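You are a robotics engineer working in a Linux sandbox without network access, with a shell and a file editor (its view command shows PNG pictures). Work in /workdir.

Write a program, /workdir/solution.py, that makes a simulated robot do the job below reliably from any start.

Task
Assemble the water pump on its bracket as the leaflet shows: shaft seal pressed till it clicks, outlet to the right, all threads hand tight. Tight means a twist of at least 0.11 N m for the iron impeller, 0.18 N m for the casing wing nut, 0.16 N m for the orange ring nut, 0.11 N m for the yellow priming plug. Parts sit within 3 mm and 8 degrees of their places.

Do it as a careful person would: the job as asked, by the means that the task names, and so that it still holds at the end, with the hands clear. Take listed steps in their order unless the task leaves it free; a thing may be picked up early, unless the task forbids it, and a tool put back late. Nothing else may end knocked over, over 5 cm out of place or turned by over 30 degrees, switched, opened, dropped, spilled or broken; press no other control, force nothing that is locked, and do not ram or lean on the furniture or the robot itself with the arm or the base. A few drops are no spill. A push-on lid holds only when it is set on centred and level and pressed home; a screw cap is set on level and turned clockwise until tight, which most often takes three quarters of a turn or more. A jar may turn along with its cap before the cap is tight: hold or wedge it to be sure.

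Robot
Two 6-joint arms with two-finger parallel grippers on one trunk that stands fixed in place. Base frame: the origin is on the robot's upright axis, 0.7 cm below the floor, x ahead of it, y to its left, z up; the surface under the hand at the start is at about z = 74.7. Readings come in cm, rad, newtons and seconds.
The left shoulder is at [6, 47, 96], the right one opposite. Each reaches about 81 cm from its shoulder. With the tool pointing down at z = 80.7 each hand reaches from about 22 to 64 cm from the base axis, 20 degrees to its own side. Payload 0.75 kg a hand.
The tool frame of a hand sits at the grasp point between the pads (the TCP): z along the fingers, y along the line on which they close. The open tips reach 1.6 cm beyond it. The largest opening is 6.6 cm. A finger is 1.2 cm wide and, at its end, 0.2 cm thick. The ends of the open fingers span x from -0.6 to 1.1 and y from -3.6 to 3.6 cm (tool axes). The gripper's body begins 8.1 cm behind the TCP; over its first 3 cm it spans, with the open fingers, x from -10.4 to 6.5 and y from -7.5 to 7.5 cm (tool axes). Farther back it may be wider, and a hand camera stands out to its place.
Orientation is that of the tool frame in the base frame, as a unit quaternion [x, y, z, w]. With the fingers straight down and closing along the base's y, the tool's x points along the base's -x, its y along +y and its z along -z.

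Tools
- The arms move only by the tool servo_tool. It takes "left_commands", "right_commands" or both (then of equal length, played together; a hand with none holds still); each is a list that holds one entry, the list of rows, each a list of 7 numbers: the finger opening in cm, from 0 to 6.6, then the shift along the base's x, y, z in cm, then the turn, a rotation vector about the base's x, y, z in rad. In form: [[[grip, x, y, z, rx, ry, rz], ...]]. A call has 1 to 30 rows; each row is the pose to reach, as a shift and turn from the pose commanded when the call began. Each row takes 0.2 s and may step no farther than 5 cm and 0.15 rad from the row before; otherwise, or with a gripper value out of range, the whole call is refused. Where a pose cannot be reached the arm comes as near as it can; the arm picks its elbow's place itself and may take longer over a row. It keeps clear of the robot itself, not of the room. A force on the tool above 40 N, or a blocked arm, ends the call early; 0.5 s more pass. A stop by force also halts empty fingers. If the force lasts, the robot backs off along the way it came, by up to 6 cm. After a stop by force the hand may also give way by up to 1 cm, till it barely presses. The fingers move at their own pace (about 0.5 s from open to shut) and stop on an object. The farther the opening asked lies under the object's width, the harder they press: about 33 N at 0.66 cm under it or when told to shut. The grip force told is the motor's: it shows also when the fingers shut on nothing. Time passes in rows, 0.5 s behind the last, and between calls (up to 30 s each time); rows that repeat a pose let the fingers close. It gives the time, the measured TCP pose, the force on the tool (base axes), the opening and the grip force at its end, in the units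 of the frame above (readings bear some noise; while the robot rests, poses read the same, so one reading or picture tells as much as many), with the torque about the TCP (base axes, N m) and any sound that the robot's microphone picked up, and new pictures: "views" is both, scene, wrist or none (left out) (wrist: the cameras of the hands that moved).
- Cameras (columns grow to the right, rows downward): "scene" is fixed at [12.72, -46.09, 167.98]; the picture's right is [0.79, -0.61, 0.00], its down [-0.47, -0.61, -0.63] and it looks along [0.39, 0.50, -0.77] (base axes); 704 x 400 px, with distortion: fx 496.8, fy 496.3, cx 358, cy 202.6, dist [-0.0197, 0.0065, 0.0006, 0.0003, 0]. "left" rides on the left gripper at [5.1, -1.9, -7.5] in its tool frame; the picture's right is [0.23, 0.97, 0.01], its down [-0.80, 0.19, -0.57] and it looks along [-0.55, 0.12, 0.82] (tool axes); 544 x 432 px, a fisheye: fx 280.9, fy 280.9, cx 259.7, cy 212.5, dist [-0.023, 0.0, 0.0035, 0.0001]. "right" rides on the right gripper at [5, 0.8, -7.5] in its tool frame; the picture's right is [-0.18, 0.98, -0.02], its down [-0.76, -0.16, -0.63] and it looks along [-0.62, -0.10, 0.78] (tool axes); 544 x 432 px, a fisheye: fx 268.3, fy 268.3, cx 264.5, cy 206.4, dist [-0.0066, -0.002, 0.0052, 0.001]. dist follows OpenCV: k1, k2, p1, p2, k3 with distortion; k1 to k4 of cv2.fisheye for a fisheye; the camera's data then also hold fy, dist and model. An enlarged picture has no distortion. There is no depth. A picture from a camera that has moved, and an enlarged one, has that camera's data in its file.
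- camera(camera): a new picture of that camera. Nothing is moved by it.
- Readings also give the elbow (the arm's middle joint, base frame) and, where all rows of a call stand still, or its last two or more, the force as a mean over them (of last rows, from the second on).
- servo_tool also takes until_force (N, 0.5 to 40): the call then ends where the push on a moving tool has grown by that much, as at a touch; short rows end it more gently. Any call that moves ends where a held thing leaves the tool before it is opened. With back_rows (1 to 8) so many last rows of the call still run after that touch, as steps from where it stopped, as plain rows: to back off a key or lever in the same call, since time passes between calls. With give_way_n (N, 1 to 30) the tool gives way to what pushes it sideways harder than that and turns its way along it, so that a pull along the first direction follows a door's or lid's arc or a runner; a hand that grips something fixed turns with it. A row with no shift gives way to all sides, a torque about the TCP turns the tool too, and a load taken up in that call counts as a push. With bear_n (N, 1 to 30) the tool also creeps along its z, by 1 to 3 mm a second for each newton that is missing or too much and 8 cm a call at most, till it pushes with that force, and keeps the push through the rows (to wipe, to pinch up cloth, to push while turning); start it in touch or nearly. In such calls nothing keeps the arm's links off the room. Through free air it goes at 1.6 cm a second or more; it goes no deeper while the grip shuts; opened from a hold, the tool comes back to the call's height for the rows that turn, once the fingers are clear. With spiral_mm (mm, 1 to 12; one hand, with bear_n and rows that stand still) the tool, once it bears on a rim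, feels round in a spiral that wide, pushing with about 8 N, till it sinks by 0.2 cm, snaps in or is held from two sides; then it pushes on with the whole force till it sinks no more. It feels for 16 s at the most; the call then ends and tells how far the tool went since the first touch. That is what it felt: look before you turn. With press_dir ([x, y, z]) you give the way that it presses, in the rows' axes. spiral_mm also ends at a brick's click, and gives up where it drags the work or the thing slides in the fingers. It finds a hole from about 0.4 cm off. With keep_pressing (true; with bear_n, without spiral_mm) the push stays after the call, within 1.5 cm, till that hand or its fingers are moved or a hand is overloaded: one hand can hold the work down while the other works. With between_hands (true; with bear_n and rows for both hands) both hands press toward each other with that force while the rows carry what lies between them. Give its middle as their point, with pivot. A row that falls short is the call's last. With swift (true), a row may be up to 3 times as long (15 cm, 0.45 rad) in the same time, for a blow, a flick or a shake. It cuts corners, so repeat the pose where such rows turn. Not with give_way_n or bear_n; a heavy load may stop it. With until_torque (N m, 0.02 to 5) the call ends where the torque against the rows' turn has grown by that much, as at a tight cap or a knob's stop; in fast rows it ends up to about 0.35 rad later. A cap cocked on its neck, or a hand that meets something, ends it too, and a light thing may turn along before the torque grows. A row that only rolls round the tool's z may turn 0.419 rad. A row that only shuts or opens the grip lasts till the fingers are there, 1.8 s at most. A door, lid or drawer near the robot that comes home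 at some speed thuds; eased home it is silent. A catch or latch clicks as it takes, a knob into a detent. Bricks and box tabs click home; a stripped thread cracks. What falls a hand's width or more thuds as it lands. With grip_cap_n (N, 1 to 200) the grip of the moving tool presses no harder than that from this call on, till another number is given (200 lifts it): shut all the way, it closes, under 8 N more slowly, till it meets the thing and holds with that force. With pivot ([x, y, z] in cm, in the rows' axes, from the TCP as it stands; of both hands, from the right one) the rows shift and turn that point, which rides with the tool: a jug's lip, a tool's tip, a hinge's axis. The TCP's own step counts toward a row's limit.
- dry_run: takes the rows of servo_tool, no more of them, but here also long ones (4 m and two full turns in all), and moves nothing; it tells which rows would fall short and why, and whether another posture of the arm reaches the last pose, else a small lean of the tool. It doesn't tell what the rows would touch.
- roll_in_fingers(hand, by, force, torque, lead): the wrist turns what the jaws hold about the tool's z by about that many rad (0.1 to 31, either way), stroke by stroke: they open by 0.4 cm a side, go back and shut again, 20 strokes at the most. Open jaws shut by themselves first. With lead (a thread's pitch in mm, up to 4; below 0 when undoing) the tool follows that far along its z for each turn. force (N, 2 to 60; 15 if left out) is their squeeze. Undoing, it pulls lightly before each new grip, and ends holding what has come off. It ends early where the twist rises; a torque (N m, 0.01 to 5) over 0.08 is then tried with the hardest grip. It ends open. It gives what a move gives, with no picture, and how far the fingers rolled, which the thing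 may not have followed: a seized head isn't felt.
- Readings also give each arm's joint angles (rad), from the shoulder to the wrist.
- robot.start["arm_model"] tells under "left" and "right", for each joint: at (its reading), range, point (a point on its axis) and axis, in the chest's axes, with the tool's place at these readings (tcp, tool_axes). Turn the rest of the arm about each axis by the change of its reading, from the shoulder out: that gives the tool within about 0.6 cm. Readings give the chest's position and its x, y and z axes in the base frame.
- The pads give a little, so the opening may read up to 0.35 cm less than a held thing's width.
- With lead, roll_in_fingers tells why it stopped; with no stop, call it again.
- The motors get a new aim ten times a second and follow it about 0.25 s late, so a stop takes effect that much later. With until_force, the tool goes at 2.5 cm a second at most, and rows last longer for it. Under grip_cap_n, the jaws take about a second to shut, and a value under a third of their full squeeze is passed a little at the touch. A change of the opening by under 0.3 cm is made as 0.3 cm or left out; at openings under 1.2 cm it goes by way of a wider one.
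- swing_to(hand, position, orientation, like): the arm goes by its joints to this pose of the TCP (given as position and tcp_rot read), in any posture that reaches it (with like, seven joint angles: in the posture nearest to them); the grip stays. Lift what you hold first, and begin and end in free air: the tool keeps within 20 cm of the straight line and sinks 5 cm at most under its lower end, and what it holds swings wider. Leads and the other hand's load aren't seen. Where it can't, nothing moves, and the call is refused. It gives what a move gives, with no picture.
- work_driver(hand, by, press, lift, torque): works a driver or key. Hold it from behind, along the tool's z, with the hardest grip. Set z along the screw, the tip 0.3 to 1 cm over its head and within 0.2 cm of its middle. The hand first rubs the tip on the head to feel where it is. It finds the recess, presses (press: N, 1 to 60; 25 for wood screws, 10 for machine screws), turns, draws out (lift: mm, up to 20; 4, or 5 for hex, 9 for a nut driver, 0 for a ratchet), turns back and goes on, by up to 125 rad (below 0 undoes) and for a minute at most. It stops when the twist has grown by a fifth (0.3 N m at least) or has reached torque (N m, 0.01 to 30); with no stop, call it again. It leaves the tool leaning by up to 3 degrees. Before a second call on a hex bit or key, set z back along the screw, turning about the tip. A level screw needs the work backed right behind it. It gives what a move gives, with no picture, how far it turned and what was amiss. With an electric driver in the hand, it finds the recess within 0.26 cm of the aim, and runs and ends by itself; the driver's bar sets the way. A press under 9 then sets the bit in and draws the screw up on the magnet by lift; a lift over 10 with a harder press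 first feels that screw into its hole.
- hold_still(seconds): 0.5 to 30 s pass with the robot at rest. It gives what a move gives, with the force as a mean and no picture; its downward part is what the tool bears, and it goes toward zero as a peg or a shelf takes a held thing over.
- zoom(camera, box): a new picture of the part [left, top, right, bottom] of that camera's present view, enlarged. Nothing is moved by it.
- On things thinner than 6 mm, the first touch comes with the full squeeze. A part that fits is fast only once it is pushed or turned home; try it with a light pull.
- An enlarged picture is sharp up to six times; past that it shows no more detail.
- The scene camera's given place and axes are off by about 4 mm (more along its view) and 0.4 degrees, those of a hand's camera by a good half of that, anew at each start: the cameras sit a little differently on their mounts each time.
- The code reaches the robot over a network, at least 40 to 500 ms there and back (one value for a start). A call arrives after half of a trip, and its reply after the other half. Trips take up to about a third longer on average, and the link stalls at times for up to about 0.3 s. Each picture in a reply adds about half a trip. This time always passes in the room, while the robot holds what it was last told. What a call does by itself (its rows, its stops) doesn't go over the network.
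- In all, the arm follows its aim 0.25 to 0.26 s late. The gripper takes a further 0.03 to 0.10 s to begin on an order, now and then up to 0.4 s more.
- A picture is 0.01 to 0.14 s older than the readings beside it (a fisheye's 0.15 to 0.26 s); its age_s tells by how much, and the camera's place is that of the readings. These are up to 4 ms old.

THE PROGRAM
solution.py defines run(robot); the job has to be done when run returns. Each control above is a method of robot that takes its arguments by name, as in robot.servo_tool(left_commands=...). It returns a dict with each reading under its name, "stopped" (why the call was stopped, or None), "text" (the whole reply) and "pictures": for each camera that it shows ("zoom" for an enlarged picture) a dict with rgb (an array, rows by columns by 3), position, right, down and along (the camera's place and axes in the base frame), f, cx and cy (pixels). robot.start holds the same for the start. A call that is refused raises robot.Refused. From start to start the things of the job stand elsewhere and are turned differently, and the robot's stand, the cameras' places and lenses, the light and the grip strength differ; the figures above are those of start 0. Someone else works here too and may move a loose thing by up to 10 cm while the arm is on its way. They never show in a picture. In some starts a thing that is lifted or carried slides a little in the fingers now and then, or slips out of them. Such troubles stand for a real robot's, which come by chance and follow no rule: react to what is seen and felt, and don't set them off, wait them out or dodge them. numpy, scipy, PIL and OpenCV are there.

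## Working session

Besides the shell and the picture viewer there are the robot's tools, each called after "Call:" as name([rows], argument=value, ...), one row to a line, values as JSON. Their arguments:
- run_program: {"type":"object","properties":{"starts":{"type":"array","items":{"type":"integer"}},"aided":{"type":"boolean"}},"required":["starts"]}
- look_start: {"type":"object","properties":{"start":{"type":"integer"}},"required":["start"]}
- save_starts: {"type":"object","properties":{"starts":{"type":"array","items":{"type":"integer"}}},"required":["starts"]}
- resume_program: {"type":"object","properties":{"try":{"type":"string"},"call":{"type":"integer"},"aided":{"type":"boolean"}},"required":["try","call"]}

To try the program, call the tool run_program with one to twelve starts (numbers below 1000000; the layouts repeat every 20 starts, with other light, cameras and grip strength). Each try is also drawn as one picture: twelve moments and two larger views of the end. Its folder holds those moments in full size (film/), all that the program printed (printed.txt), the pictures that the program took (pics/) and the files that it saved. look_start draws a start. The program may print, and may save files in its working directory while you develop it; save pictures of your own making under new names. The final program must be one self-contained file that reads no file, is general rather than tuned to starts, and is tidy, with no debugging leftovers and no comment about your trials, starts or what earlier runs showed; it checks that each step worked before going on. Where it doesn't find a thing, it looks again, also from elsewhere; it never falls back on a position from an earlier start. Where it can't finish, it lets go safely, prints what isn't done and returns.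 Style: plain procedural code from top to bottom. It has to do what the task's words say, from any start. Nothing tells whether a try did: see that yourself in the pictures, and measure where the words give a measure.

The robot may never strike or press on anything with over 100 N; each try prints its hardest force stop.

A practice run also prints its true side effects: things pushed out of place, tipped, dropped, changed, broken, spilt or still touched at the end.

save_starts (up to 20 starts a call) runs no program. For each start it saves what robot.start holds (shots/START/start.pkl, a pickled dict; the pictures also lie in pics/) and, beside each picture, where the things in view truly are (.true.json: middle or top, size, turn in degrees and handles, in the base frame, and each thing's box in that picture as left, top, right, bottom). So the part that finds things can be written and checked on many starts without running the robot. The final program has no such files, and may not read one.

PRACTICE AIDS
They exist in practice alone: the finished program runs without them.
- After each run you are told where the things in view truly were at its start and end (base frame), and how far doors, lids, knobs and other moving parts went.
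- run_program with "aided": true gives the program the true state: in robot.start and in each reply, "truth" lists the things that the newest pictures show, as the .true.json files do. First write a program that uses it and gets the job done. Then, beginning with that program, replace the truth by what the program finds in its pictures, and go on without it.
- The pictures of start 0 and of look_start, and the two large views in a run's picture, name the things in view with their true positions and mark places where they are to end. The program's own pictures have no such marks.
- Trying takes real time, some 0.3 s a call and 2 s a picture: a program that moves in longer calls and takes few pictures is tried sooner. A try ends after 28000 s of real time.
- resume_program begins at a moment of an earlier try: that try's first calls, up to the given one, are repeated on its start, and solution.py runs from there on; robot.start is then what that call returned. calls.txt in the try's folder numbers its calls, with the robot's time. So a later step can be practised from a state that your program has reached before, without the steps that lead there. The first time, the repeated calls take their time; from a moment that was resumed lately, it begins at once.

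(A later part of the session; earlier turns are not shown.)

```bash
cd /workdir/dev && cat src/45_handle.py
```

```text
# ---------------------------------------------------------------- taking and setting down

STIFFNESS = np.array([43.0, 265, 600, 600, 600, 600])    # of the joints, in N m per rad


def squeeze(hand, opening):
    play(hand, [ARM[hand]["aim"]] * 2, opening)


def same_turn(kind, pose, like):
    """The pose turned about the part's own axis, as far as that changes nothing, to be nearest the other one."""
    turn = inv(pose) @ like
    angle = np.arctan2(turn[1, 0] - turn[0, 1], turn[0, 0] + turn[1, 1])
    return pose @ spin(2, angle - wrapped(angle, 2 * np.pi if kind == "casing" else np.pi if kind in WINGED else 1e-6))


def sway_of(view, screen):
    """How far from its known place the pump shows in this picture."""
    return fit(assembly(), [view], np.repeat([0.001, 0.08], 3), [screen], (6, 3, 1.5))[0]


def sight(hand, name, reach, on_pump=False):
    """Measure anew where the part is. Returns whether it was seen."""
    body = BODY[name]
    kind, old = body["kind"], body["pose"]
    view = close_up(hand, skin_of(kind, old), reach + 0.6 + on_pump)
    if on_pump:
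        view["pose"] = inv(sway_of(view, (kind, old))) @ view["pose"]
    guesses = turned(old, middle_of(kind, old), np.arange(-3, 5) * np.pi / 8 if kind in WINGED else 0.0)
    others = [(other["kind"], other["pose"]) for other in BODY.values() if other is not body]
    pose, likeness = recognise(kind, guesses, [view], [reach, reach, 0.25 if on_pump else 0.12], others)
    if not on_pump or likeness < -0.1: say('sight', name, twist_between(old, same_turn(kind, pose, old)) * [57, 57, 57, 10, 10, 10], likeness)
    show('sight', view, [(kind, pose)], standing(name))
    seen = likeness > (-0.22 if on_pump else -0.15)
    if seen:
        body["pose"] = same_turn(kind, pose, old)
    return seen


def levelled(pose):
    """The pose stood upright if it nearly is."""
    return frame(UP * yaw_of(pose), pose[:3, 3]) if tilt_of(pose) < 0.08 else pose


def depth_of(body, tool):
    """How far the finger tips are below the top of the part."""
    return skin_of(body["kind"], body["pose"])[:, 2].max() - carry_points(tool, TIP)[2]


def way_out(hand, name):
    """The shift that a gripped part needs before it can be lifted: out from under the pump's overhangs, or nearer to the arm."""
    kind, pose, tool = BODY[name]["kind"], BODY[name]["pose"], tool_pose(hand)
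    offset, skin = (middle_of(kind, pose) - BODY["bracket"]["pose"][:3, 3]) * [1, 1, 0], skin_of(kind, pose)[::2]
    if kind == "gasket" and norm(offset) < 1.3:
        return -1.3 * offset
    if kind == "casing" and norm(offset) > 8 and overreach(hand, tool) > 1.5:
        shifts = -overreach(hand, tool) * spin(2, heading(hand, tool[:3, 3]) + np.array([0, 0.3, -0.3, 0.6, -0.6]))[:, :3, 0]
        return max(shifts, key=lambda shift: room_at(np.vstack([skin + shift / 2, skin + shift]), name, 1.0).min())
    column = np.vstack(skin + np.arange(1, 10, 0.5)[:, None, None] * UP)
    shifts = np.outer(np.arange(0, 4.1, 0.5), unit(offset)) * (pose[2, 3] < ROOM["bench"] + 2)
    return max(shifts, key=lambda shift: min(0.6, *(distance_to(*piece, column + shift).min() for piece in assembly())))


def take(hand, name, grip, width):
    """Go to the part, grip it and lift it."""
    body = BODY[name]
    kind = body["kind"]
    thin, soft = kind in ("shim", "washer"), kind == "neck ring"
    above = depth_of(body, body["pose"] @ grip) + 0.6
    travel(hand, raised(hand, levelled(body["pose"]) @ grip, above + 1.2), width + 1.0)
    for reach, height in ((0.8, above), (0.25, min(above, 0.45))):
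        seen = sight(hand, name, reach)
        goal = levelled(body["pose"]) @ grip
        if not seen or norm(twist_between(tool_pose(hand), goal)[:3]) > 0.45:
            raise Setback(f"the {name} is not where it was")
        sink(hand, shifted(goal, height * UP), 0.5)
        settle(hand, shifted(goal, height * UP), 0.08)
    for last in (False, False, True):
        if sink(hand, shifted(goal, -(0.05 + 0.15 * thin) * UP), 0.2) > 0.1 * thin - 0.28 or last:
            break
        say('overshot', tip_miss(hand, goal) * 10)
        rise(hand, 1.2)
    say('at grip', tip_miss(hand, goal) * 10, LINK['readings'][hand + '_contact_force'][2])
    squeeze(hand, (width - 0.33) * soft)
    say('gap', gap_of(hand), width, LINK['readings'][hand + '_gripper_force'])
    if not (soft or 0.3 * width < gap_of(hand) < width + 0.3):
        raise Setback(f"the fingers have missed the {name}")
    held, shift = inv(tool_pose(hand)) @ levelled(body["pose"]), way_out(hand, name)
    if shift.any():
        say('way out', shift)
        follow(hand, joints_for(hand, shifted(tool_pose(hand), 0.7 * UP + np.outer([0.2, 1], shift))), pace=1.0)
    if "force" in rise(hand, 2.5) or gap_of(hand) < 0.15:
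        raise Setback(f"the {name} does not come up")
    body.update(hand=hand, held=held)
    if kind != "gasket":
        watch(hand)


def watch(hand, seat=None):
    """Measure how the part sits in the fingers and, given its seat, where that is from this posture."""
    body, tool = load_of(hand), tool_pose(hand)
    kind, pose = body["kind"], tool @ body["held"]
    view = close_up(hand, np.vstack([skin_of(kind, pose), skin_of(kind, pose if seat is None else seat)]), 1.0)
    found, likeness = recognise(kind, pose, [view], [0.6 if kind == "neck ring" else 0.3] * 2 + [0.3], assembly(), 0.1)
    if likeness < -0.05:
        hinge = tool @ frame(shift=TIP)
        guesses = [turned(hinge @ spin(1, tilt) @ inv(hinge) @ pose, hinge[:3, 3], turn)
                   for tilt, turn in zip(*combinations(np.arange(-0.8, 0.9, 0.2), [-0.35, 0, 0.35]))]
        slipped, better = recognise(kind, guesses, [view], [0.8, 0.8, 0.8], assembly(), 0.15, 4)
        if better > likeness + 0.03:
            found, likeness = slipped, better
    found = same_turn(kind, fit([(kind, found)], [view], np.repeat([0.05, 0.1], 3), assembly(), (2, 1.2))[0] @ found, pose)
    play_left = max(distance_to(*finger, skin_of(kind, found)).min() for finger in gripper_solids(tool, gap_of(hand))[:2])
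    change = twist_between(body['held'], inv(tool) @ found) * [57, 57, 57, 10, 10, 10]; show('watch', view, [(kind, found)], assembly())
    if seat is None or likeness < -0.25 or play_left > 0.45: say('watch', change.round(1), likeness, play_left)
    if likeness < -0.25 or play_left > 0.45 or gap_of(hand) < 0.15:
        raise Setback(f"the {kind} is not seen in the fingers")
    body.update(pose=found, held=inv(tool) @ found)
    if seat is None:
        return None
    seen = sway_of(view, (kind, found)) @ seat
    say('watch', change.round(1), likeness, 'sway', ((seen - seat)[:3, 3] * 10).round(1), 'off', (twist_between(seen, found) * [57, 57, 57, 10, 10, 10]).round(1))
    if kind == "plug" and in_sight(skin_of("washer", BODY["washer"]["pose"]), view["pose"][:3, 3],
                                   [(kind, found), *hands_in(view)]).mean() > 0.5:
        if not (sight(hand, "washer", 0.4, True) and on_guide("washer", 0.45)):
            raise Setback("the washer has shifted")
        say('washer', (BODY["washer"]["pose"] - seats_of('washer')[0])[:3, 3] * 10)
    return seen


def let_go(hand, opening=None):
    """Open the fingers, by default just as far as the held part needs."""
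    body = load_of(hand)
    if body:
        body.update(hand=None, pose=tool_pose(hand) @ body["held"])
    squeeze(hand, opening or gap_of(hand) + {"neck ring": 0.75, "gasket": 0.5}.get(body and body["kind"], 1.0))


def set_down(hand, goal):
    body = load_of(hand)
    tool = goal @ inv(body["held"])
    travel(hand, raised(hand, tool, 1.2))
    sink(hand, shifted(tool, -0.3 * UP), 0.25, 0.3)
    let_go(hand)
    rise(hand, depth_of(body, tool_pose(hand)) + 2)


def insert(hand, name, seat):
    """Lower the held part over its guide until it is down and centred."""
    body = BODY[name]
    _, height, enough, lowest = np.multiply(SEATS[body["kind"]], ROOM["size"])

    def tool_for(above):
        lead = (BODY["washer"]["pose"] - seat)[:3, 3] * [1, 1, 0] if name == "plug" and above > 0.8 else 0
        tool = shifted(seen, above * UP + lead) @ inv(body["held"])
        if tool[2, 2] > -0.25 or norm(wrist_offset(hand, tool)) > 60 or crowding(shifted(tool, 1.2 * UP), gap_of(hand), name) > 1.2:
            raise Setback(f"the {name} has turned in the fingers")
        return tool

    seen = seat
    travel(hand, raised(hand, tool_for(lowest), height + 1.5 - lowest))
    seen = watch(hand, seat)
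    for count in range(12):
        follow(hand, joints_for(hand, tool_for(height + 0.8)), pace=1.0)
        sink(hand, tool_for(height + 0.35), 0.3)
        seen = shifted(watch(hand, seat), spin(2, 2.4 * count)[:3, 0] * 0.015 * max(count - 3, 0) * (height > enough))
        settle(hand, tool_for(height + 0.2), 0.05, 8)
        say('aligned', (tip_miss(hand, tool_for(height)) * 10).round(1))
        for above, step, steer in ((height - 0.15, 0.15, 0.7), (height - 0.45, 0.15, 0.7), (lowest, 0.3, 0.4)):
            if sink(hand, tool_for(max(above, lowest)), step, steer) > 0.2 or above <= lowest:
                break
        say('down', (tip_miss(hand, tool_for(lowest)) * 10).round(1), LINK['readings'][hand + '_contact_force'], near_truth(body))
        seen = watch(hand, seat)
        *aside, height = (body["pose"] - seen)[:3, 3]
        if height < enough and norm(aside) < CENTRED.get(name, 0.8) * (0.6 + 0.05 * count):
            return
    raise Setback(f"the {name} does not go on")


def lay_gasket(hand, seat):
    """Lower the limp gasket between the studs, land its far side beyond the lip and draw it back against it."""
    tool = seat @ inv(BODY["gasket"]["held"])
    across = unit((seat[:3, 3] - carry_points(tool, TIP)) * [1, 1, 0])
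    travel(hand, raised(hand, tool, 7.5 + DROOP))
    for height, lead, step in ((6.3 + DROOP, 0.1, 0.5), (1 + DROOP, 0.25, 0.7), (DROOP, 0.4, 0.3), (1.4, 0.1, 0.25), (0.9, 0, 0.25)):
        goal = raised(hand, shifted(tool, lead * across), height)
        sink(hand, goal, step)
        say('gasket', height, tip_miss(hand, goal) * 10, near_truth(dict(BODY['gasket'], pose=seat)))
        if gap_of(hand) < 0.15:
            raise Setback("the gasket has slipped out")
        if height == 1 + DROOP:
            tool = sway_of(close_up(hand, skin_of("gasket", seat), 1.0), ("gasket", shifted(seat, DROOP * UP))) @ tool


def press_home(hand):
    """Bear down on the held part, each time harder or a little to another side, until it is heard to snap in."""
    aim, joints, tip = ARM[hand]["aim"], joints_now(hand), frame(shift=TIP)
    levers = twist_between(forward(hand, joints) @ tip, forward(hand, joints + 1e-4 * np.eye(6)) @ tip)[:, 3:] / 1e-2
    for count, force in enumerate((20, 20, 23, 23, 26, 26, 29, 32)):
        push = spin(2, joints[0] + 2.4 * (count - 1))[:3, :3] @ [-5 * (count > 0), 0, -force]
        shares = np.interp(np.arange(28), [0, 15, 19, 26], [0, 1, 1, 0])
        if play(hand, forward(hand, inverse(hand, aim) + np.outer(shares, levers @ push / STIFFNESS))):
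            play(hand, aim)
        say('press', force, LINK['heard'], LINK['readings'][hand + '_position'], LINK['readings'][hand + '_contact_force'])
        if LINK["heard"].endswith(("snap", "click")):
            return
        rise(hand, 0.5)
        play(hand, aim)
    raise Setback("the seal has not clicked")


def nudge_gasket(seat):
    """Push the gasket off the lip: set the shut fingers beside it where it stands out, and open them."""
    body = BODY["gasket"]
    tools, _, prices = grips_of("gasket")
    off = (body["pose"] - seat)[:3, 3] * [1, 1, 0]
    outward = unit((carry_points(seat @ tools, [TIP])[:, 0] - seat[:3, 3]) * [1, 1, 0])
    goals = shifted(seat @ tools, outward * (0.8 + norm(off)) + 0.06 * UP)
    costs = np.array([grip_costs(hand, "gasket", seat) for hand in HANDS]) + prices + 30 * (1 - outward @ unit(off))
    index, cost = cheapest(costs, lambda _, grip: price_of(
        crowding(shifted(goals[grip], np.outer([0.4, 2, 4], UP)), [0, 1.2], "gasket").max()))
    if cost > 25:
        raise Setback("no finger gets beside the gasket")
    hand, goal = HANDS[index[0]], goals[index[1]]
    travel(hand, raised(hand, goal, 1.5), 0)
    sink(hand, goal, 0.3)
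    for _ in range(8):
        if 0.12 < norm(tip_miss(hand, goal) * [1, 1, 2]) < 1:
            trim(hand, goal)
    say('nudge', hand, off * 10, cost, tip_miss(hand, goal) * 10)
    squeeze(hand, 1.0 + 2 * norm(off))
    squeeze(hand, 0)
    rise(hand, 5, FULL_OPEN / 4)
    return hand
```

```bash
cd /workdir/dev && cat src/50_screw.py src/60_job.py
```

```text
# ---------------------------------------------------------------- threads

NOTCH = np.pi / 36    # strokes are planned in steps of this angle
TIGHT = {"impeller": 0.11, "wing nut": 0.18, "plug": 0.11, "ring nut": 0.16}    # N m
MARGIN = 0.13    # by how much a single reading of the twist has to be higher


def free_opening(kind):
    """The opening at which the fingers can turn round the part."""
    return grips_of(kind)[1][abs(grips_of(kind)[0][:, 2, 1]) < 0.1].max() + 1.0


def idle_turns(kind):
    """For each grip, through what angle it may slip before it drives the part by its wings."""
    tools, widths, _ = grips_of(kind, True)
    ahead = tools[:, 0, 1] * tools[:, 1, 1]
    return np.maximum(0.9 - ahead * np.where(widths > 1.5, 6, 1), 0) * (widths > 1) * (kind in WINGED)


def stroke_lengths(hand, name, place):
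    """For each turn of the part at that place and each grip, through what angle the hand can turn it clockwise."""
    tools, widths, _ = grips_of(kind_of(name), True)
    poses = (frame(np.outer(NOTCH * np.arange(72), UP), place + 0.15 * UP)[:, None] @ tools).reshape(-1, 4, 4)
    _, first, same = np.unique(np.round(poses.reshape(-1, 16), 3) + 0.0, axis=0, return_index=True, return_inverse=True)
    fine = (strain(hand, shifted(poses[first], UP)) < 2.5) & (poses[first, 2, 2] < -0.52) & (abs(poses[first, 2, 1]) < 0.2)
    fine[fine] = crowding(poses[first[fine]], free_opening(kind_of(name)), name) < 0.85
    for width in set(widths):
        own = fine & (widths[first % len(tools)] == width)
        fine[own] = crowding(poses[first[own]], width, name) < 0.85
    fine = fine[same].reshape(72, -1)
    return NOTCH * (np.cumprod([np.roll(fine, back, 0) for back in range(37)], 0).sum(0) - 1)


def regrip(hand, body, goal, width):
    """Shut the fingers anew on a part that sits on its thread. Returns whether they hold it as they should."""
    opening = free_opening(body["kind"])
    if norm(tip_miss(hand, goal)) > 1.5:
        travel(hand, raised(hand, goal, depth_of(body, goal) + 1), opening)
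    else:
        start, end = tool_pose(hand), shifted(goal, 0.25 * UP)
        joints = np.linspace(inverse(hand, start), inverse(hand, end), 20)
        tips = np.linspace(carry_points(shifted(start, 0.2 * UP), TIP), carry_points(end, TIP), 20)
        way = shifted(forward(hand, joints), tips - carry_points(forward(hand, joints), [TIP])[:, 0])
        follow(hand, joints_for(hand, way), opening, trust=0.6)
    sink(hand, shifted(goal, 0.15 * UP), 0.5)
    settle(hand, goal, 0.13, 5)
    reckon_aim(hand)
    squeeze(hand, 0)
    if (1.2 if body["kind"] == "wing nut" else width) - 0.5 < gap_of(hand) < width + 0.4:
        body.update(hand=hand, held=inv(goal) @ body["pose"])
    else:
        say('REGRIP failed', gap_of(hand), width, tip_miss(hand, goal) * 10)
        squeeze(hand, opening)
    return body["hand"] == hand


def stroke(hand, body, angle, pace):
    """Turn the held part clockwise about its upright axis and let go under load. Returns the twist that it stood."""
    axis, gap = body["pose"][:3, 3], gap_of(hand)
    way = turned(shifted(body["pose"] @ inv(body["held"]), -0.15 * UP), axis, np.linspace(0, -angle, 30))
    held_up = "torque" in follow(hand, joints_for(hand, way[1:]), pace=pace, trust=0.0, until_torque=TIGHT[body["kind"]] + MARGIN)
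    if held_up:
        follow(hand, joints_for(hand, turned(tool_pose(hand), axis, -0.08)), trust=0.0)
    say('twist', hand, round(np.degrees(angle)), 'lean', round(np.degrees(np.pi - tilt_of(way[0]))), 'err', (twist_between(way[-1], tool_pose(hand)) * [57, 57, 57, 10, 10, 10]).round(1), 'Fz', LINK['readings'][hand + '_contact_force'][2], 'Mz', LINK['readings'][hand + '_moment'][2], 'gap', gap, gap_of(hand))
    twist = (LINK["readings"][hand + "_moment"][2] + MARGIN * held_up) * (gap_of(hand) > gap - 0.35)
    let_go(hand, free_opening(body["kind"]))
    body["pose"] = frame(UP * yaw_of(body["pose"]), axis)
    return twist


def screw_home(hand, name, seat):
    """Turn the part down its thread, stroke by stroke, until it is tight. Returns the hand that did it."""
    body, axis = BODY[name], seat[:3, 3]
    kind = body["kind"]
    tools, widths, prices = grips_of(kind, True)
    lengths = np.array([stroke_lengths(own, name, axis) for own in HANDS])
    gains = 2 * np.sqrt(np.clip(lengths - idle_turns(kind), 0, 1.6)) + 0.3 * lengths
    merits = np.where(lengths > 0, gains - 0.4 * prices - 1.5 * (np.pi - tilt_of(tools)) ** 2, -np.inf)
    say('strokes', np.degrees(lengths.max(2).max(1)), 'least', np.degrees((lengths - idle_turns(kind)).max(2).min(1)))
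    twists, firm, unseen = [0.1], 0, 0
    for _ in range(90):
        height, notch = body["pose"][2, 3] - axis[2], round(yaw_of(body["pose"]) / NOTCH) % 72
        body["pose"] = frame(UP * yaw_of(body["pose"]), axis + height * UP)
        if body["hand"]:
            side, grip = HANDS.index(hand), norm(tools - inv(body["held"]), axis=(1, 2)).argmin()
        else:
            choices = merits[:, notch] + 0.7 * np.array([[own == hand] for own in HANDS])
            if choices.max() == -np.inf:
                raise Setback(f"no grip can turn the {name}")
            side, grip = np.unravel_index(choices.argmax(), choices.shape)
            hand = HANDS[side]
        firm_before, firm = firm, 0
        if body["hand"] or regrip(hand, body, turned(body["pose"], axis, -0.03) @ tools[grip], widths[grip]):
            slow = height < 0.25
            twists.append(stroke(hand, body, np.clip(lengths[side, notch, grip], 0.2, 1.8 if slow else 3.1), 0.5 if slow else 1.0))
            spare = twists[-1] - np.median(twists[:12]) - TIGHT[kind]
            firm = (firm_before + 1 + 2 * spare / MARGIN) * (spare > 0)
        if not sight(hand, name, 0.1, True):
            rise(hand, depth_of(body, tool_pose(hand)) + 1.5)
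            unseen += not sight(hand, name, 0.3, True)
        say('TORQUE', twists[-1] - np.median(twists[:12]), firm, 'height', body['pose'][2, 3] - axis[2], 'tilt', round(np.degrees(tilt_of(body['pose']))), 'yaw', round(np.degrees(yaw_of(body['pose']))), near_truth(body))
        if unseen > 1 or not on_guide(name):
            raise Setback(f"the {name} is not on its thread")
        if firm >= 3 and body["pose"][2, 3] - axis[2] < min(0.15 + 0.02 * firm, 0.35):
            return hand
        if abs(wrapped(yaw_of(body["pose"]) - notch * NOTCH)) < 0.1:
            merits[side, notch, norm(tools - tools[grip], axis=(1, 2)) < 0.6] -= 0.3
    raise Setback(f"the {name} does not get tight")


# ---------------------------------------------------------------- the job

# A seat's height over the flange; and over that seat, where the part meets its guide, the highest at which it is down,
# and how far it is lowered.
Seat = namedtuple("Seat", "height entry down lowest")
SEATS = {"seal": Seat(0, 2.5, 0.6, 0.25), "shim": Seat(1.16, 1.34, 0.85, 0), "impeller": Seat(1.4, 1.14, 0.85, 0),
         "gasket": Seat(0, 4.5, 1.2, 0.9), "diffuser": Seat(0, 2.8, 0.2, -0.2), "neck ring": Seat(3.2, 1.77, 2.05, 1.72),
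         "casing": Seat(0.3, 5.7, 0.3, -0.2), "wing nut": Seat(4.6, 1.4, 1.15, 0), "washer": Seat(4.63, 0.1, 0.3, 0),
         "plug": Seat(3.72, 1.13, 0.65, 0), "valve": Seat(6.31, 0.72, 0.3, -0.2), "hose tail": Seat(7.33, 1.25, 0.3, -0.2),
         "ring nut": Seat(5.96, 4.03, 0.85, 0)}
PATIENCE = 7200    # s after which no new step is begun
NO_SEATS = np.zeros((0, 4, 4))
CENTRED = {"gasket": 0.13, "neck ring": 0.22, "washer": 0.28}    # parts that are let go unguided: how far off centre they may lie


def seats_of(name):
    """The poses in which the part may end."""
    kind = kind_of(name)
    place = UP * SEATS[kind].height + (PORT * [1, 1, 0] if kind in ("washer", "plug") else 0)
    if kind == "wing nut":
        place = carry_points(spin(2, STUD_ANGLES[int(name[-1]) - 1]), place + [STUD_CIRCLE, 0, 0])
    return BODY["bracket"]["pose"] @ frame(np.outer([0] if kind == "casing" else ALL_ROUND, UP), place * ROOM["size"])


def on_guide(name, reach=0.3):
    """Whether the part stands upright over its seat, as low as it gets by itself."""
    pose = BODY[name]["pose"]
    *aside, height = (pose - seats_of(name)[0])[:3, 3]
    return norm(aside) < reach and -0.5 < height < SEATS[kind_of(name)].down + 0.1 and tilt_of(pose) < 0.25


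def in_place(name):
    """Whether the part, as it was last seen, sits level in its seat."""
    pose, seat = BODY[name]["pose"], seats_of(name)[0]
    *aside, height = (pose - seat)[:3, 3]
    return (norm(aside) < CENTRED.get(name, 0.25) and height < 0.3 and tilt_of(pose) < 0.025 + 0.1 * (name != "gasket")
            and (name != "casing" or abs(wrapped(yaw_of(pose) - yaw_of(seat))) < 0.1))


def carry(name, seats=NO_SEATS):
    """Take the part to one of the seats and return the hand that holds it there, or else set it down on an empty place."""
    cost, hand, grip, width, goal = choose_move(name, seats)
    if cost > 55:
        raise Setback(f"no grip reaches the {name}")
    PAST["grips"].append((name, BODY[name]["pose"] @ grip))
    take(hand, name, grip, width)
    if any(np.allclose(goal, seat) for seat in seats):
        LINK["heard"] = ""
        if name == "gasket":
            lay_gasket(hand, goal)
        else:
            insert(hand, name, goal)
        return hand
    set_down(hand, goal)
    look_again(name)
    return None


def confirm(hand, name, seat):
    """Draw the hand back and see whether the part sits in its place."""
    body = BODY[name]
    rise(hand, max(depth_of(body, tool_pose(hand)) + 2.5, 0.5))
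    if name in ("gasket", "neck ring"):
        squeeze(hand, 3 if name == "gasket" else FULL_OPEN)
        body["pose"] = seat
    if not sight(hand, name, 0.4, True):
        raise Setback(f"the {name} is not seen in its place")
    say('SEATED', name, (twist_between(seat, body['pose']) * [57, 57, 0, 10, 10, 10]).round(1), near_truth(body))
    return in_place(name)


def mount(name):
    """Take the part one move further: to a stop on the bench, or into its place, made fast and seen to sit there."""
    body, seat = BODY[name], seats_of(name)[0]
    kind = body["kind"]
    if kind in TIGHT and on_guide(name) or kind == "gasket" and on_guide(name, 0.7) or kind != "seal" and in_place(name):
        hand = min(HANDS, key=lambda hand: norm((tool_pose(hand) - seat)[:3, 3]))
    elif not (hand := carry(name, seats_of(name))):
        return
    if kind == "seal":
        press_home(hand)
    if kind in TIGHT:
        hand = screw_home(hand, name, seat)
    elif body["hand"]:
        let_go(hand)
    for _ in range(8):
        if confirm(hand, name, seat) or kind in TIGHT:
            place = body["pose"] if kind == "washer" else seat
            body.update(mounted=True, pose=frame(UP * yaw_of(body["pose"] if kind in WINGED else seat), place[:3, 3]))
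            return
        if kind != "gasket" or not on_guide(name, 0.7):
            break
        hand = nudge_gasket(seat)
    raise Setback(f"the {name} does not sit in its place")


def cost_if(name, supposed):
    """How hard the part would be to take if other parts were at the supposed poses."""
    actual = {other: BODY[other] for other in supposed if other in BODY and other != name}
    BODY.update({other: dict(body, pose=supposed[other]) for other, body in actual.items()})
    cost = choose_move(name, NO_SEATS)[0]
    BODY.update(actual)
    return min(cost, 60)


def hindrances(name):
    """Loose parts that are better moved first: they bar the way to this one, or the growing pump would bar the way to them."""
    def near(other):
        return [part for part in left_over()[1:] if part in BODY and norm((BODY[part]["pose"] - BODY[other]["pose"])[:3, 3]) < 20]

    seats, cost = seats_of(name), cost_if(name, {})
    found = [other for other in near(name) if cost > 15 and cost_if(name, {other: np.eye(4)}) + cost_if(other, {}) < cost - 8]
    if name == "seal" or name == "casing" and np.allclose(choose_move(name, seats)[-1], seats[0]):
        pump = {other: seats_of(other)[0] for other in ("casing", "hose tail")}
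        found += [other for other in near("bracket") if ORDER.index(other) > ORDER.index("casing")
                  and 18 * (name == "seal") <= cost_if(other, {}) < cost_if(other, pump) - 2]
    return found


def look_again(name):
    """Forget the part unless a close look finds it where it is thought to be."""
    PAST["places"][name] = BODY[name]["pose"][:3, 3]
    inspect(name, BODY.pop(name)["pose"], 2)


def find_again(name):
    """Look for a lost part from all sides of the place where it last was, and then all over the bench."""
    pump = BODY["bracket"]["pose"][:3, 3]
    point = np.r_[PAST["places"].get(name, pump)[:2], ROOM["bench"] + 2]
    views = [snapshot(look_at(point, 7, wish=np.array([np.cos(angle), np.sin(angle), 1.8])))
             for angle in len(PAST["mistakes"]) + ALL_ROUND[::4]]
    if name in PAST["places"] and (search_bench([name], views, point)
                                   or norm(point - pump) < 12 and search(name, views, places_on_pump(name, views), True)):
        return
    for hand in HANDS:
        park(hand)
    views += survey("left") + survey("right")
    if not (search_bench([name], views) or search(name, views, places_on_pump(name, views), True)):
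        raise Setback(f"the {name} is not to be seen")
    ROOM["edges"] = raised_edges(views)
    map_obstacles()


def lay_down(hand, name):
    """Lift the held part off the pump and put it on the bench."""
    held = BODY[name]["held"]
    BODY[name]["pose"] = tool_pose(hand) @ held
    if not rise(hand, SEATS[kind_of(name)].entry + 1):
        places = resting_poses(name)
        tools = places @ inv(held)
        set_down(hand, places[np.argmin(strain(hand, tools) + tools[:, 2, 2] + 3 * crowding(tools, gap_of(hand), name) ** 2)])


def free_hands():
    """Put down what is held, unless it is on its thread, and draw both hands up."""
    for name, body in BODY.items():
        if body["hand"] and gap_of(body["hand"]) > 0.15 and not (body["kind"] in TIGHT and on_guide(name)):
            attempt(lay_down, body["hand"], name)
    for hand in HANDS:
        if load_of(hand) or tool_pose(hand)[2, 3] < ROOM["bench"] + 20:
            let_go(hand)
            rise(hand, 4)


def check_washer():
    """The washer lies loose until the plug is through it: see that it is still in its place."""
    look_again("washer")
    if "washer" in BODY:
        BODY["washer"]["mounted"] = on_guide("washer", 0.38)


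def attempt(step, *arguments):
    """Carry out a step. Returns whether it worked."""
    try:
        step(*arguments)
    except (Setback, LINK["robot"].Refused) as trouble:
        say('SETBACK', trouble)
        return False
    return True


def assemble():
    """Mount the parts in the leaflet's order; after a setback, look where things are and try anew."""
    tries = dict.fromkeys(ORDER, 0)
    while (due := left_over()) and tries[due[0]] < 12 and LINK["readings"]["t"] < PATIENCE:
        name, step = due[0], mount
        if missing := [other for other in due if other not in BODY and (other == name or not tries[other])]:
            name, step = missing[0], find_again
        elif movable := [other for other in hindrances(name) if tries[other] < 3]:
            name, step = movable[0], carry
        tries[name] += 1
        dump(f'{name} {step.__name__}')
        if not attempt(step, name):
            attempt(free_hands)
            if name in BODY:
                attempt(look_again, name)
            if due[0] == "plug" and not ("plug" in BODY and on_guide("plug")):
                attempt(check_washer)


def left_over():
    return [name for name in ORDER if not BODY.get(name, {}).get("mounted")]


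def run(robot):
    begin(robot)
    try:
        if any(attempt(take_stock) for _ in range(3)):
            assemble()
    finally:
        attempt(free_hands)
        for hand in HANDS:
            attempt(park, hand)
        print("Not mounted: " + ", ".join(left_over()) if left_over() else "The pump is assembled.")
```

```bash
cd /workdir/dev && cat src/14_solids.py src/15_shapes.py src/38_search.py
```

```text
# ---------------------------------------------------------------- solids

def lathe(outline, at=(0, 0, 0), turn=(0, 0, 0)):
    """A solid of revolution; the outline runs anticlockwise as radius, height, radius, height ..."""
    return dict(outline=np.reshape(outline, (-1, 2)).astype(float), half=0, pose=frame(turn, at))


def prism(outline, half, at=(0, 0, 0), turn=(0, 0, 0)):
    """An outline in x and z, drawn out by half to either side along y."""
    return dict(lathe(outline, at, turn), half=half)


def loft(*sections):
    """The convex solid through rectangles given as z, least x, greatest x, least y, greatest y."""
    corners = np.array([[(x0, y0, z), (x1, y0, z), (x1, y1, z), (x0, y1, z)] for z, x0, x1, y0, y1 in sections], float)
    return dict(corners=corners, pose=np.eye(4))


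def around(angles, *pieces):
    return [dict(piece, pose=spin(2, angle) @ piece["pose"]) for angle in angles for piece in pieces]


def piece_distance(piece, points):
    local = carry_points(inv(piece["pose"]), points).astype(np.float32)
    if "corners" in piece:
        planes = ConvexHull(piece["corners"].reshape(-1, 3)).equations.astype(np.float32)
        return reduce(np.maximum, (local @ plane[:3] + plane[3] for plane in planes))
    x, z = local[:, 0] if piece["half"] else np.hypot(local[:, 0], local[:, 1]), local[:, 2]
    nearest, inside = np.full(len(x), 1e4, np.float32), np.zeros(len(x), bool)
    for (x0, z0), (x1, z1) in zip(piece["outline"].tolist(), np.roll(piece["outline"], -1, 0).tolist()):
        dx, dz, u, v = x1 - x0, z1 - z0, x - x0, z - z0
        inside ^= ((z0 > z) != (z1 > z)) & ((v * dx - u * dz) * dz > 0)
        if piece["half"] or x0 or x1:
            share = np.clip((u * dx + v * dz) / (dx * dx + dz * dz), 0, 1)
            nearest = np.minimum(nearest, (u - share * dx) ** 2 + (v - share * dz) ** 2)
    distance = np.where(inside, -np.sqrt(nearest), np.sqrt(nearest))
    return np.maximum(distance, abs(local[:, 1]) - piece["half"]) if piece["half"] else distance


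def piece_edges(piece, eye):
    """Middles and spans of short bits of the piece's creases, and of its contour as seen from the eye."""
    curves = np.zeros((2, 0, 3))
    if "corners" in piece:
        corners = piece["corners"]
        ends = np.vstack([corners[:1], corners[:-1]]), np.vstack([np.roll(corners[:1], 1, 1), corners[1:]])
    else:
        corner, following = piece["outline"], np.roll(piece["outline"], -1, 0)
        normal = unit((following - corner)[:, ::-1] * [1, -1])
        sharp = corner[np.sum(normal * np.roll(normal, 1, 0), 1) < 0.9]
        if piece["half"]:
            ends = [np.vstack([np.insert(points, 1, side * piece["half"], 1) for points, side in run])
                    for run in ([(corner, 1), (corner, -1), (sharp, 1)], [(following, 1), (following, -1), (sharp, -1)])]
        else:
            def revolved(points, angles):
                return np.stack(np.broadcast_arrays(points[:, :1] * np.cos(angles), points[:, :1] * np.sin(angles),
                                                    points[:, 1:]), -1).reshape(-1, 3)

            x, y, z = carry_points(inv(piece["pose"]), eye)
            convex = normal[:, 0] > 0.1
            cosine = np.sum(normal * (corner - [0, z]), 1)[convex] / (normal[convex, 0] * np.hypot(x, y) + 1e-9)
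            angles = np.arctan2(y, x) + np.arccos(np.clip(cosine, -1, 1))[:, None] * [1, -1]
            last = np.where(abs(cosine[:, None]) < 1, following[convex], corner[convex])
            ends = revolved(corner[convex], angles), revolved(last, angles)
            angles = np.arange(120) * np.pi / 60
            curves = revolved(sharp, angles), revolved(sharp * [np.pi / 60, 0], angles + np.pi / 2)
    start, span = ends[0].reshape(-1, 1, 3), (ends[1] - ends[0]).reshape(-1, 1, 3) / 24
    points = np.vstack([curves[0], (start + span * np.arange(0.5, 24)[:, None]).reshape(-1, 3)])
    return carry_points(piece["pose"], points), np.vstack([curves[1], np.repeat(span[:, 0], 24, 0)]) @ piece["pose"][:3, :3].T


@cache
def solid(kind):
    """The kind's signed distance on a grid, its bounds, and points on its skin."""
    points = np.vstack([piece_edges(piece, 30 * UP)[0] for piece in SHAPES[kind]])
    low, high = points.min(0), points.max(0)
    cell = (np.prod(high - low + 0.5) / 1.5e5) ** (1 / 3)
    axes = [np.arange(a - 3 * cell, b + 4 * cell, cell) for a, b in zip(low, high)]
    nodes = np.column_stack(combinations(*axes))
    grid = reduce(np.minimum, (piece_distance(piece, nodes) for piece in SHAPES[kind]))
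    skin = nodes[abs(grid) < cell / 2]
    skin = skin[np.argsort(-norm(skin - (low + high) / 2, axis=1))]
    skin = skin[np.unique(np.round(skin / max(0.25, 3 * cell)), axis=0, return_index=True)[1]]
    return dict(grid=grid.reshape([len(axis) for axis in axes]), origin=low - 3 * cell, cell=cell, low=low, high=high, skin=skin)


def size_of(kind):
    return 1.0 if kind in ("finger", "gripper") else ROOM["size"]


def distance_to(kind, pose, points):
    """Signed distance of the points from a solid at the pose(s)."""
    shape, size = solid(kind), size_of(kind)
    index = (carry_points(inv(pose), points) / size - shape["origin"]) / shape["cell"]
    inner = np.clip(index, 0, np.array(shape["grid"].shape) - 1)
    near = ndimage.map_coordinates(shape["grid"], inner.reshape(-1, 3).T, order=1).reshape(inner.shape[:-1])
    return size * np.copysign(np.hypot(near, norm(index - inner, axis=-1) * shape["cell"]), near)


def skin_of(kind, pose):
    return carry_points(pose, solid(kind)["skin"] * size_of(kind))


def gripper_solids(tool, gap):
    tip, finger = tool @ frame(shift=TIP), frame(shift=[0, gap / 2, 0])
    return [("finger", tip @ finger), ("finger", tip @ np.diag([1.0, -1, 1, 1]) @ finger), ("gripper", tool)]


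def in_sight(points, eye, solids):
    """Which of the points no solid hides from the eye."""
    seen = np.ones(len(points), bool)
    rays, far = unit(eye - points), norm(eye - points, axis=1) - 2.5
    for kind, pose in solids:
        shape = solid(kind)
        offset = carry_points(pose, (shape["low"] + shape["high"]) / 2) - points
        ahead = np.sum(offset * rays, 1)
        chord = np.sqrt(np.maximum(norm(shape["high"] - shape["low"]) ** 2 / 3.6 - np.sum(offset ** 2, 1) + ahead ** 2, 0))
        along, end = np.maximum(ahead - chord, shape["cell"]), np.minimum(ahead + chord, far)
        for _ in range(30):
            live = np.flatnonzero(seen & (along < end))
            if not len(live):
                break
            distance = distance_to(kind, pose, points[live] + along[live, None] * rays[live])
            seen[live] = distance > -0.2 * shape["cell"]
            along[live] += np.maximum(distance, 0.7 * shape["cell"] + 0.03 * along[live])
    return seen


def standing(without=None):
    """The known solids that no hand holds."""
    return [(body["kind"], body["pose"]) for name, body in BODY.items() if name != without and not body["hand"]]


def assembly(without=None):
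    return [(body["kind"], body["pose"]) for name, body in BODY.items() if name != without and body["mounted"]]


def load_of(hand):
    return next((body for body in BODY.values() if body["hand"] == hand), None)


# ---------------------------------------------------------------- the gripper and the kit

ORDER = ["seal", "shim", "impeller", "gasket", "diffuser", "neck ring", "casing", "wing nut 1", "wing nut 2", "wing nut 3",
         "washer", "plug", "valve", "hose tail", "ring nut"]
STUD_ANGLES = np.radians([90, -30, -150])
STUD_CIRCLE = 5.8
STUD_ENDS = np.vstack(carry_points(spin(2, STUD_ANGLES), [[STUD_CIRCLE, 0, height] for height in (5.75, 5, 4.2)]))
PORT = np.array([0, -6.35, 4.28])
QUARTER = np.pi / 2
DROOP = 2.2    # how far the gasket hangs down when it is held by its wall
WINGED = ("wing nut", "plug")
TIP = np.array([0.35, 0.05, 1.5])    # middle of the fingers' ends in the tool frame


def ring(inner, outer, height, bevel):
    return lathe([inner + bevel, 0, outer - bevel, 0, outer, bevel, outer, height - bevel,
                  outer - bevel, height, inner + bevel, height, inner, height - bevel, inner, bevel])


SHAPES = {
    "finger": [loft((0, -0.505, 0.505, -0.01, 0.15), (-4.6, -2.105, 1.405, 0.45, 2.2)),
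               loft((-4.6, -2.1, 1.4, 0.45, 2.2), (-6.5, -3, 2.5, 0.8, 2.6), (-9, -2.5, 1.7, 1.0, 2.7))],
    "gripper": [loft((-7.3, -2.3, 1.9, -7.6, 7.6), (-10.2, -4.1, 1.9, -7.6, 7.6)),
                loft((-10, -4, 2.2, -2.8, 2.8), (-21, -3.5, 3, -3.2, 3.2)),
                loft((-9.4, -11, -9.5, -2.8, 2.8), (-12, -11.8, -3, -2.8, 2.8), (-14, -8.5, -3, -2.8, 2.8)),
                loft((-7, 4.8, 6.4, -3, 3), (-9.4, 1.5, 6.4, -3, 3))],
    "bracket": [lathe([0, -2.75, 4, -2.75, 4, -0.77, 5.5, -0.77, 5.5, 0, 4.5, 0, 4.5, 0.3, 4.4, 0.4, 4.3, 0.4, 4.2, 0.3,
                       4.2, 0, 0.59, 0, 0.59, 2.35, 0.46, 2.5, 0, 2.5]),
                *around(STUD_ANGLES, lathe([0, -0.77, 0.88, -0.77, 0.88, -0.01, 0.29, -0.01, 0.29, 5.8, 0.175, 6, 0, 6],
                                           (STUD_CIRCLE, 0, 0))),
                prism([-7.25, -3.3, 7.25, -3.3, 7.25, -2.75, -7.25, -2.75], 7.25)],
    "seal": [lathe([0.62, 0, 1.25, 0, 1.25, 0.32, 1.12, 0.32, 1.12, 0.87, 1.22, 0.87, 1.22, 1.16, 0.62, 1.16])],
    "shim": [ring(0.615, 1.115, 0.2, 0.042)],
    "impeller": [lathe([0.62, 0, 3.35, 0, 3.35, 0.3, 0.96, 0.3, 0.96, 2.43, 0.81, 2.58, 0, 2.58, 0, 1.4, 0.62, 1.4])],
    "gasket": [ring(4.55, 5.22, 0.28, 0.05)],
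    "diffuser": [lathe([3.7, 0, 4.14, 0, 4.14, 3, 3.94, 3.2, 1.52, 3.2, 1.52, 4.87, 1.42, 4.97, 1.19, 4.97, 1.19, 2.9,
                        3.7, 2.9])],
    "neck ring": [ring(1.6, 2.24, 0.64, 0.06)],
    "casing": [lathe([4.55, 0, 5.2, 0, 5.2, 0.43, 4.92, 0.7, 4.92, 3.64, 4.53, 4.13, 2, 4.13, 2, 6.6, 1.92, 6.73,
                      1.58, 6.73, 1.58, 3.75, 4.55, 3.6]),
               *around(STUD_ANGLES, lathe([0.33, 0, 0.765, 0, 0.765, 4.3, 0.48, 4.3, 0.33, 4.15], (STUD_CIRCLE, 0, 0))),
               lathe([0.8, 4.6, 1.24, 4.6, 1.24, 9.04, 0.8, 9.04], (0, 0, 1.79), (QUARTER, 0, 0)),
               lathe([0.685, -1.6, 1.107, -2, 1.107, 0, 0.685, 0], PORT)],
    "wing nut": [lathe([0.315, 0, 0.67, 0, 0.562, 0.865, 0.315, 0.865]),
                 *around([0, np.pi], prism([0.45, 0.16, 0.67, 0.16, 1.42, 0.78, 1.435, 1.28, 1.325, 1.5, 0.71, 1.5,
                                            0.45, 0.865], 0.124))],
    "washer": [ring(0.68, 1.1, 0.25, 0.045)],
    "plug": [lathe([0, 0, 0.535, 0, 0.655, 0.12, 0.655, 1.08, 1.125, 1.08, 1.125, 1.48, 0, 1.48]),
             prism([-1.09, 1.48, 1.09, 1.48, 1.09, 2.85, -1.09, 2.85], 0.25)],
    "valve": [lathe([0, 0, 1.35, 0, 1.5, 0.15, 1.5, 0.72, 1.98, 0.72, 1.98, 1.02, 0.79, 1.02, 0.79, 2.12, 0.645, 2.27,
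                     0, 2.27])],
    "hose tail": [lathe([0.85, 0, 1.97, 0, 1.97, 0.355, 1.2, 0.355, 1.2, 4.2, 1.055, 4.38, 0.85, 4.38])],
    "ring nut": [lathe([2.05, 0, 2.58, 0, 2.58, 1.92, 2.39, 2.1, 1.27, 2.1, 1.27, 1.72, 2.05, 1.72])],
}


def measure_bracket(place, overviews):
    """Set the bracket's pose and the kit's size, and bring both arms and both cameras' colours to agree on it."""
    guesses = frame(np.outer(np.arange(-1, 1.01, 0.08), UP), place * [1, 1, 0] + (ROOM["bench"] + 3.25) * UP)
    pose, support = locate("bracket", guesses, views_of(place, 10, overviews), [0.4, 0.4, 0.4])
    if support < 0.4:
        raise Setback("the bracket is not in sight")
    BODY["bracket"] = dict(kind="bracket", pose=pose, hand=None, mounted=True)
    views = {hand: [] for hand in HANDS}
    for hand in HANDS:
        for angle in heading(hand, place) + np.array([-1.1, 0, 1.1]):
            look_at(pose[:3, 3] + 1.5 * UP, 8, [hand], np.array([-np.cos(angle), -np.sin(angle), 1.3]))
            views[hand].append(close_up(hand, pose[:3, 3] + 1.5 * UP, 8))
            overviews.append(snapshot(hand))
    for _ in range(3):
        moves, _, growths = zip(*(fit([("bracket", pose)], views[hand], [0.01, 0.01, 0.03, 0.3, 0.3, 0.3], blurs=(6, 3, 1.5, 1),
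                                      growth=0.03) for hand in HANDS))
        seen = np.array(moves) @ pose
        pose = nudged(pose, twist_between(pose, seen).mean(0))
        ROOM["size"] *= 1 + np.mean(growths)
    BODY["bracket"]["pose"] = frame(UP * yaw_of(pose), pose[:3, 3])
    for hand, own in zip(HANDS, seen):
        ARM[hand]["cast"] = colour_of("bracket", own, views[hand])
        ARM[hand]["base"] = shifted(ARM[hand]["base"], (pose - own)[:3, 3])
        say(hand, 'reg', twist_between(own, BODY["bracket"]["pose"]) * [57, 57, 57, 10, 10, 10], np.array(growths) * 100)
    for view in overviews:
        view.pop("flat", None)


def radius_of(kind):
    return norm(solid(kind)["high"] - solid(kind)["low"]) / 2.4


def usual_tilts(kind):
    return LOOKS[kind][2][:2] if kind == "plug" else [0]


def inspect(name, pose, looks=1):
    """Look closely, from up to that many sides, at what may be the part; if it is, note its pose."""
    kind, wish = kind_of(name), None
    middle, radius = middle_of(kind, pose), radius_of(kind) + 1.2
    guesses = np.concatenate([[pose], ways_to_lie(kind, usual_tilts(kind), middle)[:30 * (kind != "casing")]])
    for _ in range(looks):
        view = close_up(look_at(middle, radius, wish=wish), middle, radius)
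        pose, likeness = recognise(kind, guesses, [view], [0.7, 0.7, 0.25], standing(name))
        say('inspect', name, pose[:3, 3] - UP * ROOM['bench'], 'tilt', np.degrees(tilt_of(pose)), likeness); show('inspect', view, [(kind, pose)], standing(name))
        if likeness > -0.06:
            BODY[name] = dict(kind=kind, pose=pose, hand=None, mounted=False)
            return True
        wish = carry_points(spin(2, 2.1), view["pose"][:3, 3] - middle)
    return False


def kind_of(name):
    return name.rstrip(" 123")


def places_on_pump(name, views):
    """Where on the pump the part may have come to rest: on its own guide, or where the views show its colour."""
    kind = kind_of(name)
    places = list(middle_of(kind, seats_of(name)[0]) + np.outer(np.arange(0.3, SEATS[kind].entry + 0.8, 1.1), UP))
    points = np.vstack([skin_of(*piece) for piece in assembly()]) + (0.2 + solid(kind)["high"][2] / 3) * UP
    points = points[np.min([distance_to(*piece, points) for piece in assembly()], 0) > 0.15]
    matches, sightings = np.zeros(len(points)), np.ones(len(points))
    for view in views_of(places[0], 12, views, 10):
        seen = in_picture(view, points) & in_sight(points, view["pose"][:3, 3], [*assembly(), *hands_in(view)])
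        columns, rows = project(view, points[seen]).round().astype(int).T
        matches[seen] += np.exp(-0.5 * colour_misfit(kind, tone(view, view["rgb"][rows, columns])))
        sightings += seen
    for _ in range(3):
        places.append(points[np.argmax(matches / sightings)])
        matches[norm(points - places[-1], axis=1) < radius_of(kind) + 1] = 0
    return places


def search(name, views, places, thorough):
    """Go through the places where the views may show the part until a close look bears one out."""
    kind, doubtful = kind_of(name), []
    tilts = sorted({*usual_tilts(kind), *LOOKS[kind][2] * thorough})

    def bears_out(pose, looks):
        if not inspect(name, pose, looks):
            PAST["mistakes"].append((kind, middle_of(kind, pose)))
        return name in BODY

    for place in places:
        if not (cuttings := views_of(place, radius_of(kind) + 1.5, views)):
            continue
        pose, likeness = recognise(kind, ways_to_lie(kind, tilts, place), cuttings, [1.2, 1.2, 0.7], assembly())
        middle = middle_of(kind, pose)
        likeness -= 0.05 * sum(other == kind and norm(spot - middle) < 1.5 for other, spot in PAST["mistakes"])
        if likeness > -0.06 and not taken(name, middle, thorough):
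            if likeness < 0.06:
                doubtful.append((-likeness, pose))
            elif bears_out(pose, 2):
                return True
    return any(bears_out(pose, 1 + thorough) for _, pose in sorted(doubtful, key=itemgetter(0))[:3])


def taken(name, place, thorough):
    """Whether a known thing rules out that the part has its middle at that place."""
    seat = middle_of(kind_of(name), seats_of(name)[0])
    if thorough and norm(place[:2] - seat[:2]) < 1.5 and place[2] > seat[2] - 0.4:
        return False
    return any(distance_to(other, pose, place) < 0.05 if other in ("bracket", "gasket") or thorough and radius_of(other) > 3
               else norm((place - middle_of(other, pose)) * [1, 1, 0.5]) < solid(other)["high"][0] for other, pose in standing())


def places_on_bench(name, layer_at, thorough):
    """The likeliest places for the part at which no known thing stands."""
    kind, places = kind_of(name), []
    orders = [False, True] if kind in WINGED else [True, False][:1 + thorough]
    for place in np.stack([likely_places(kind, layer_at, upright, 80) for upright in orders], 1).reshape(-1, 3):
        if all(norm(place - other) > 0.8 for other in places) and not taken(name, place, thorough):
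            places.append(place)
    return places


def search_bench(names, views, around=None):
    """Look for the parts, all over or around a point: first as they mostly lie, then lying any way. Returns whether all are found."""
    layer_at = layers_of(views)
    for thorough, count in ((False, 70), (True, 20)):
        for name in [name for name in names if name not in BODY]:
            places = places_on_bench(name, layer_at, thorough)
            if around is not None:
                places = [place for place in places if norm(place - around) < 15][:count // 3]
            search(name, views, places[:count], thorough)
    return all(name in BODY for name in names)


def layers_of(views):
    return lru_cache(10)(lambda quarters: layer_of(views, quarters / 4))


def take_stock():
    """Calibrate both arms on pictures of the bench, then find the bracket, the parts and the obstacles."""
    park("right")
    views = survey("left") + survey("right")
    calibrate(views)
    ROOM["obstacles"] = KDTree(ROOM["spots"])
    measure_bracket(likely_places("bracket", layers_of(views), True, 1)[0], views)
    ROOM["edges"] = raised_edges(views)
    map_obstacles()
    search_bench(sorted(ORDER, key=lambda name: list(LOOKS).index(kind_of(name))), views)
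    map_obstacles()
```

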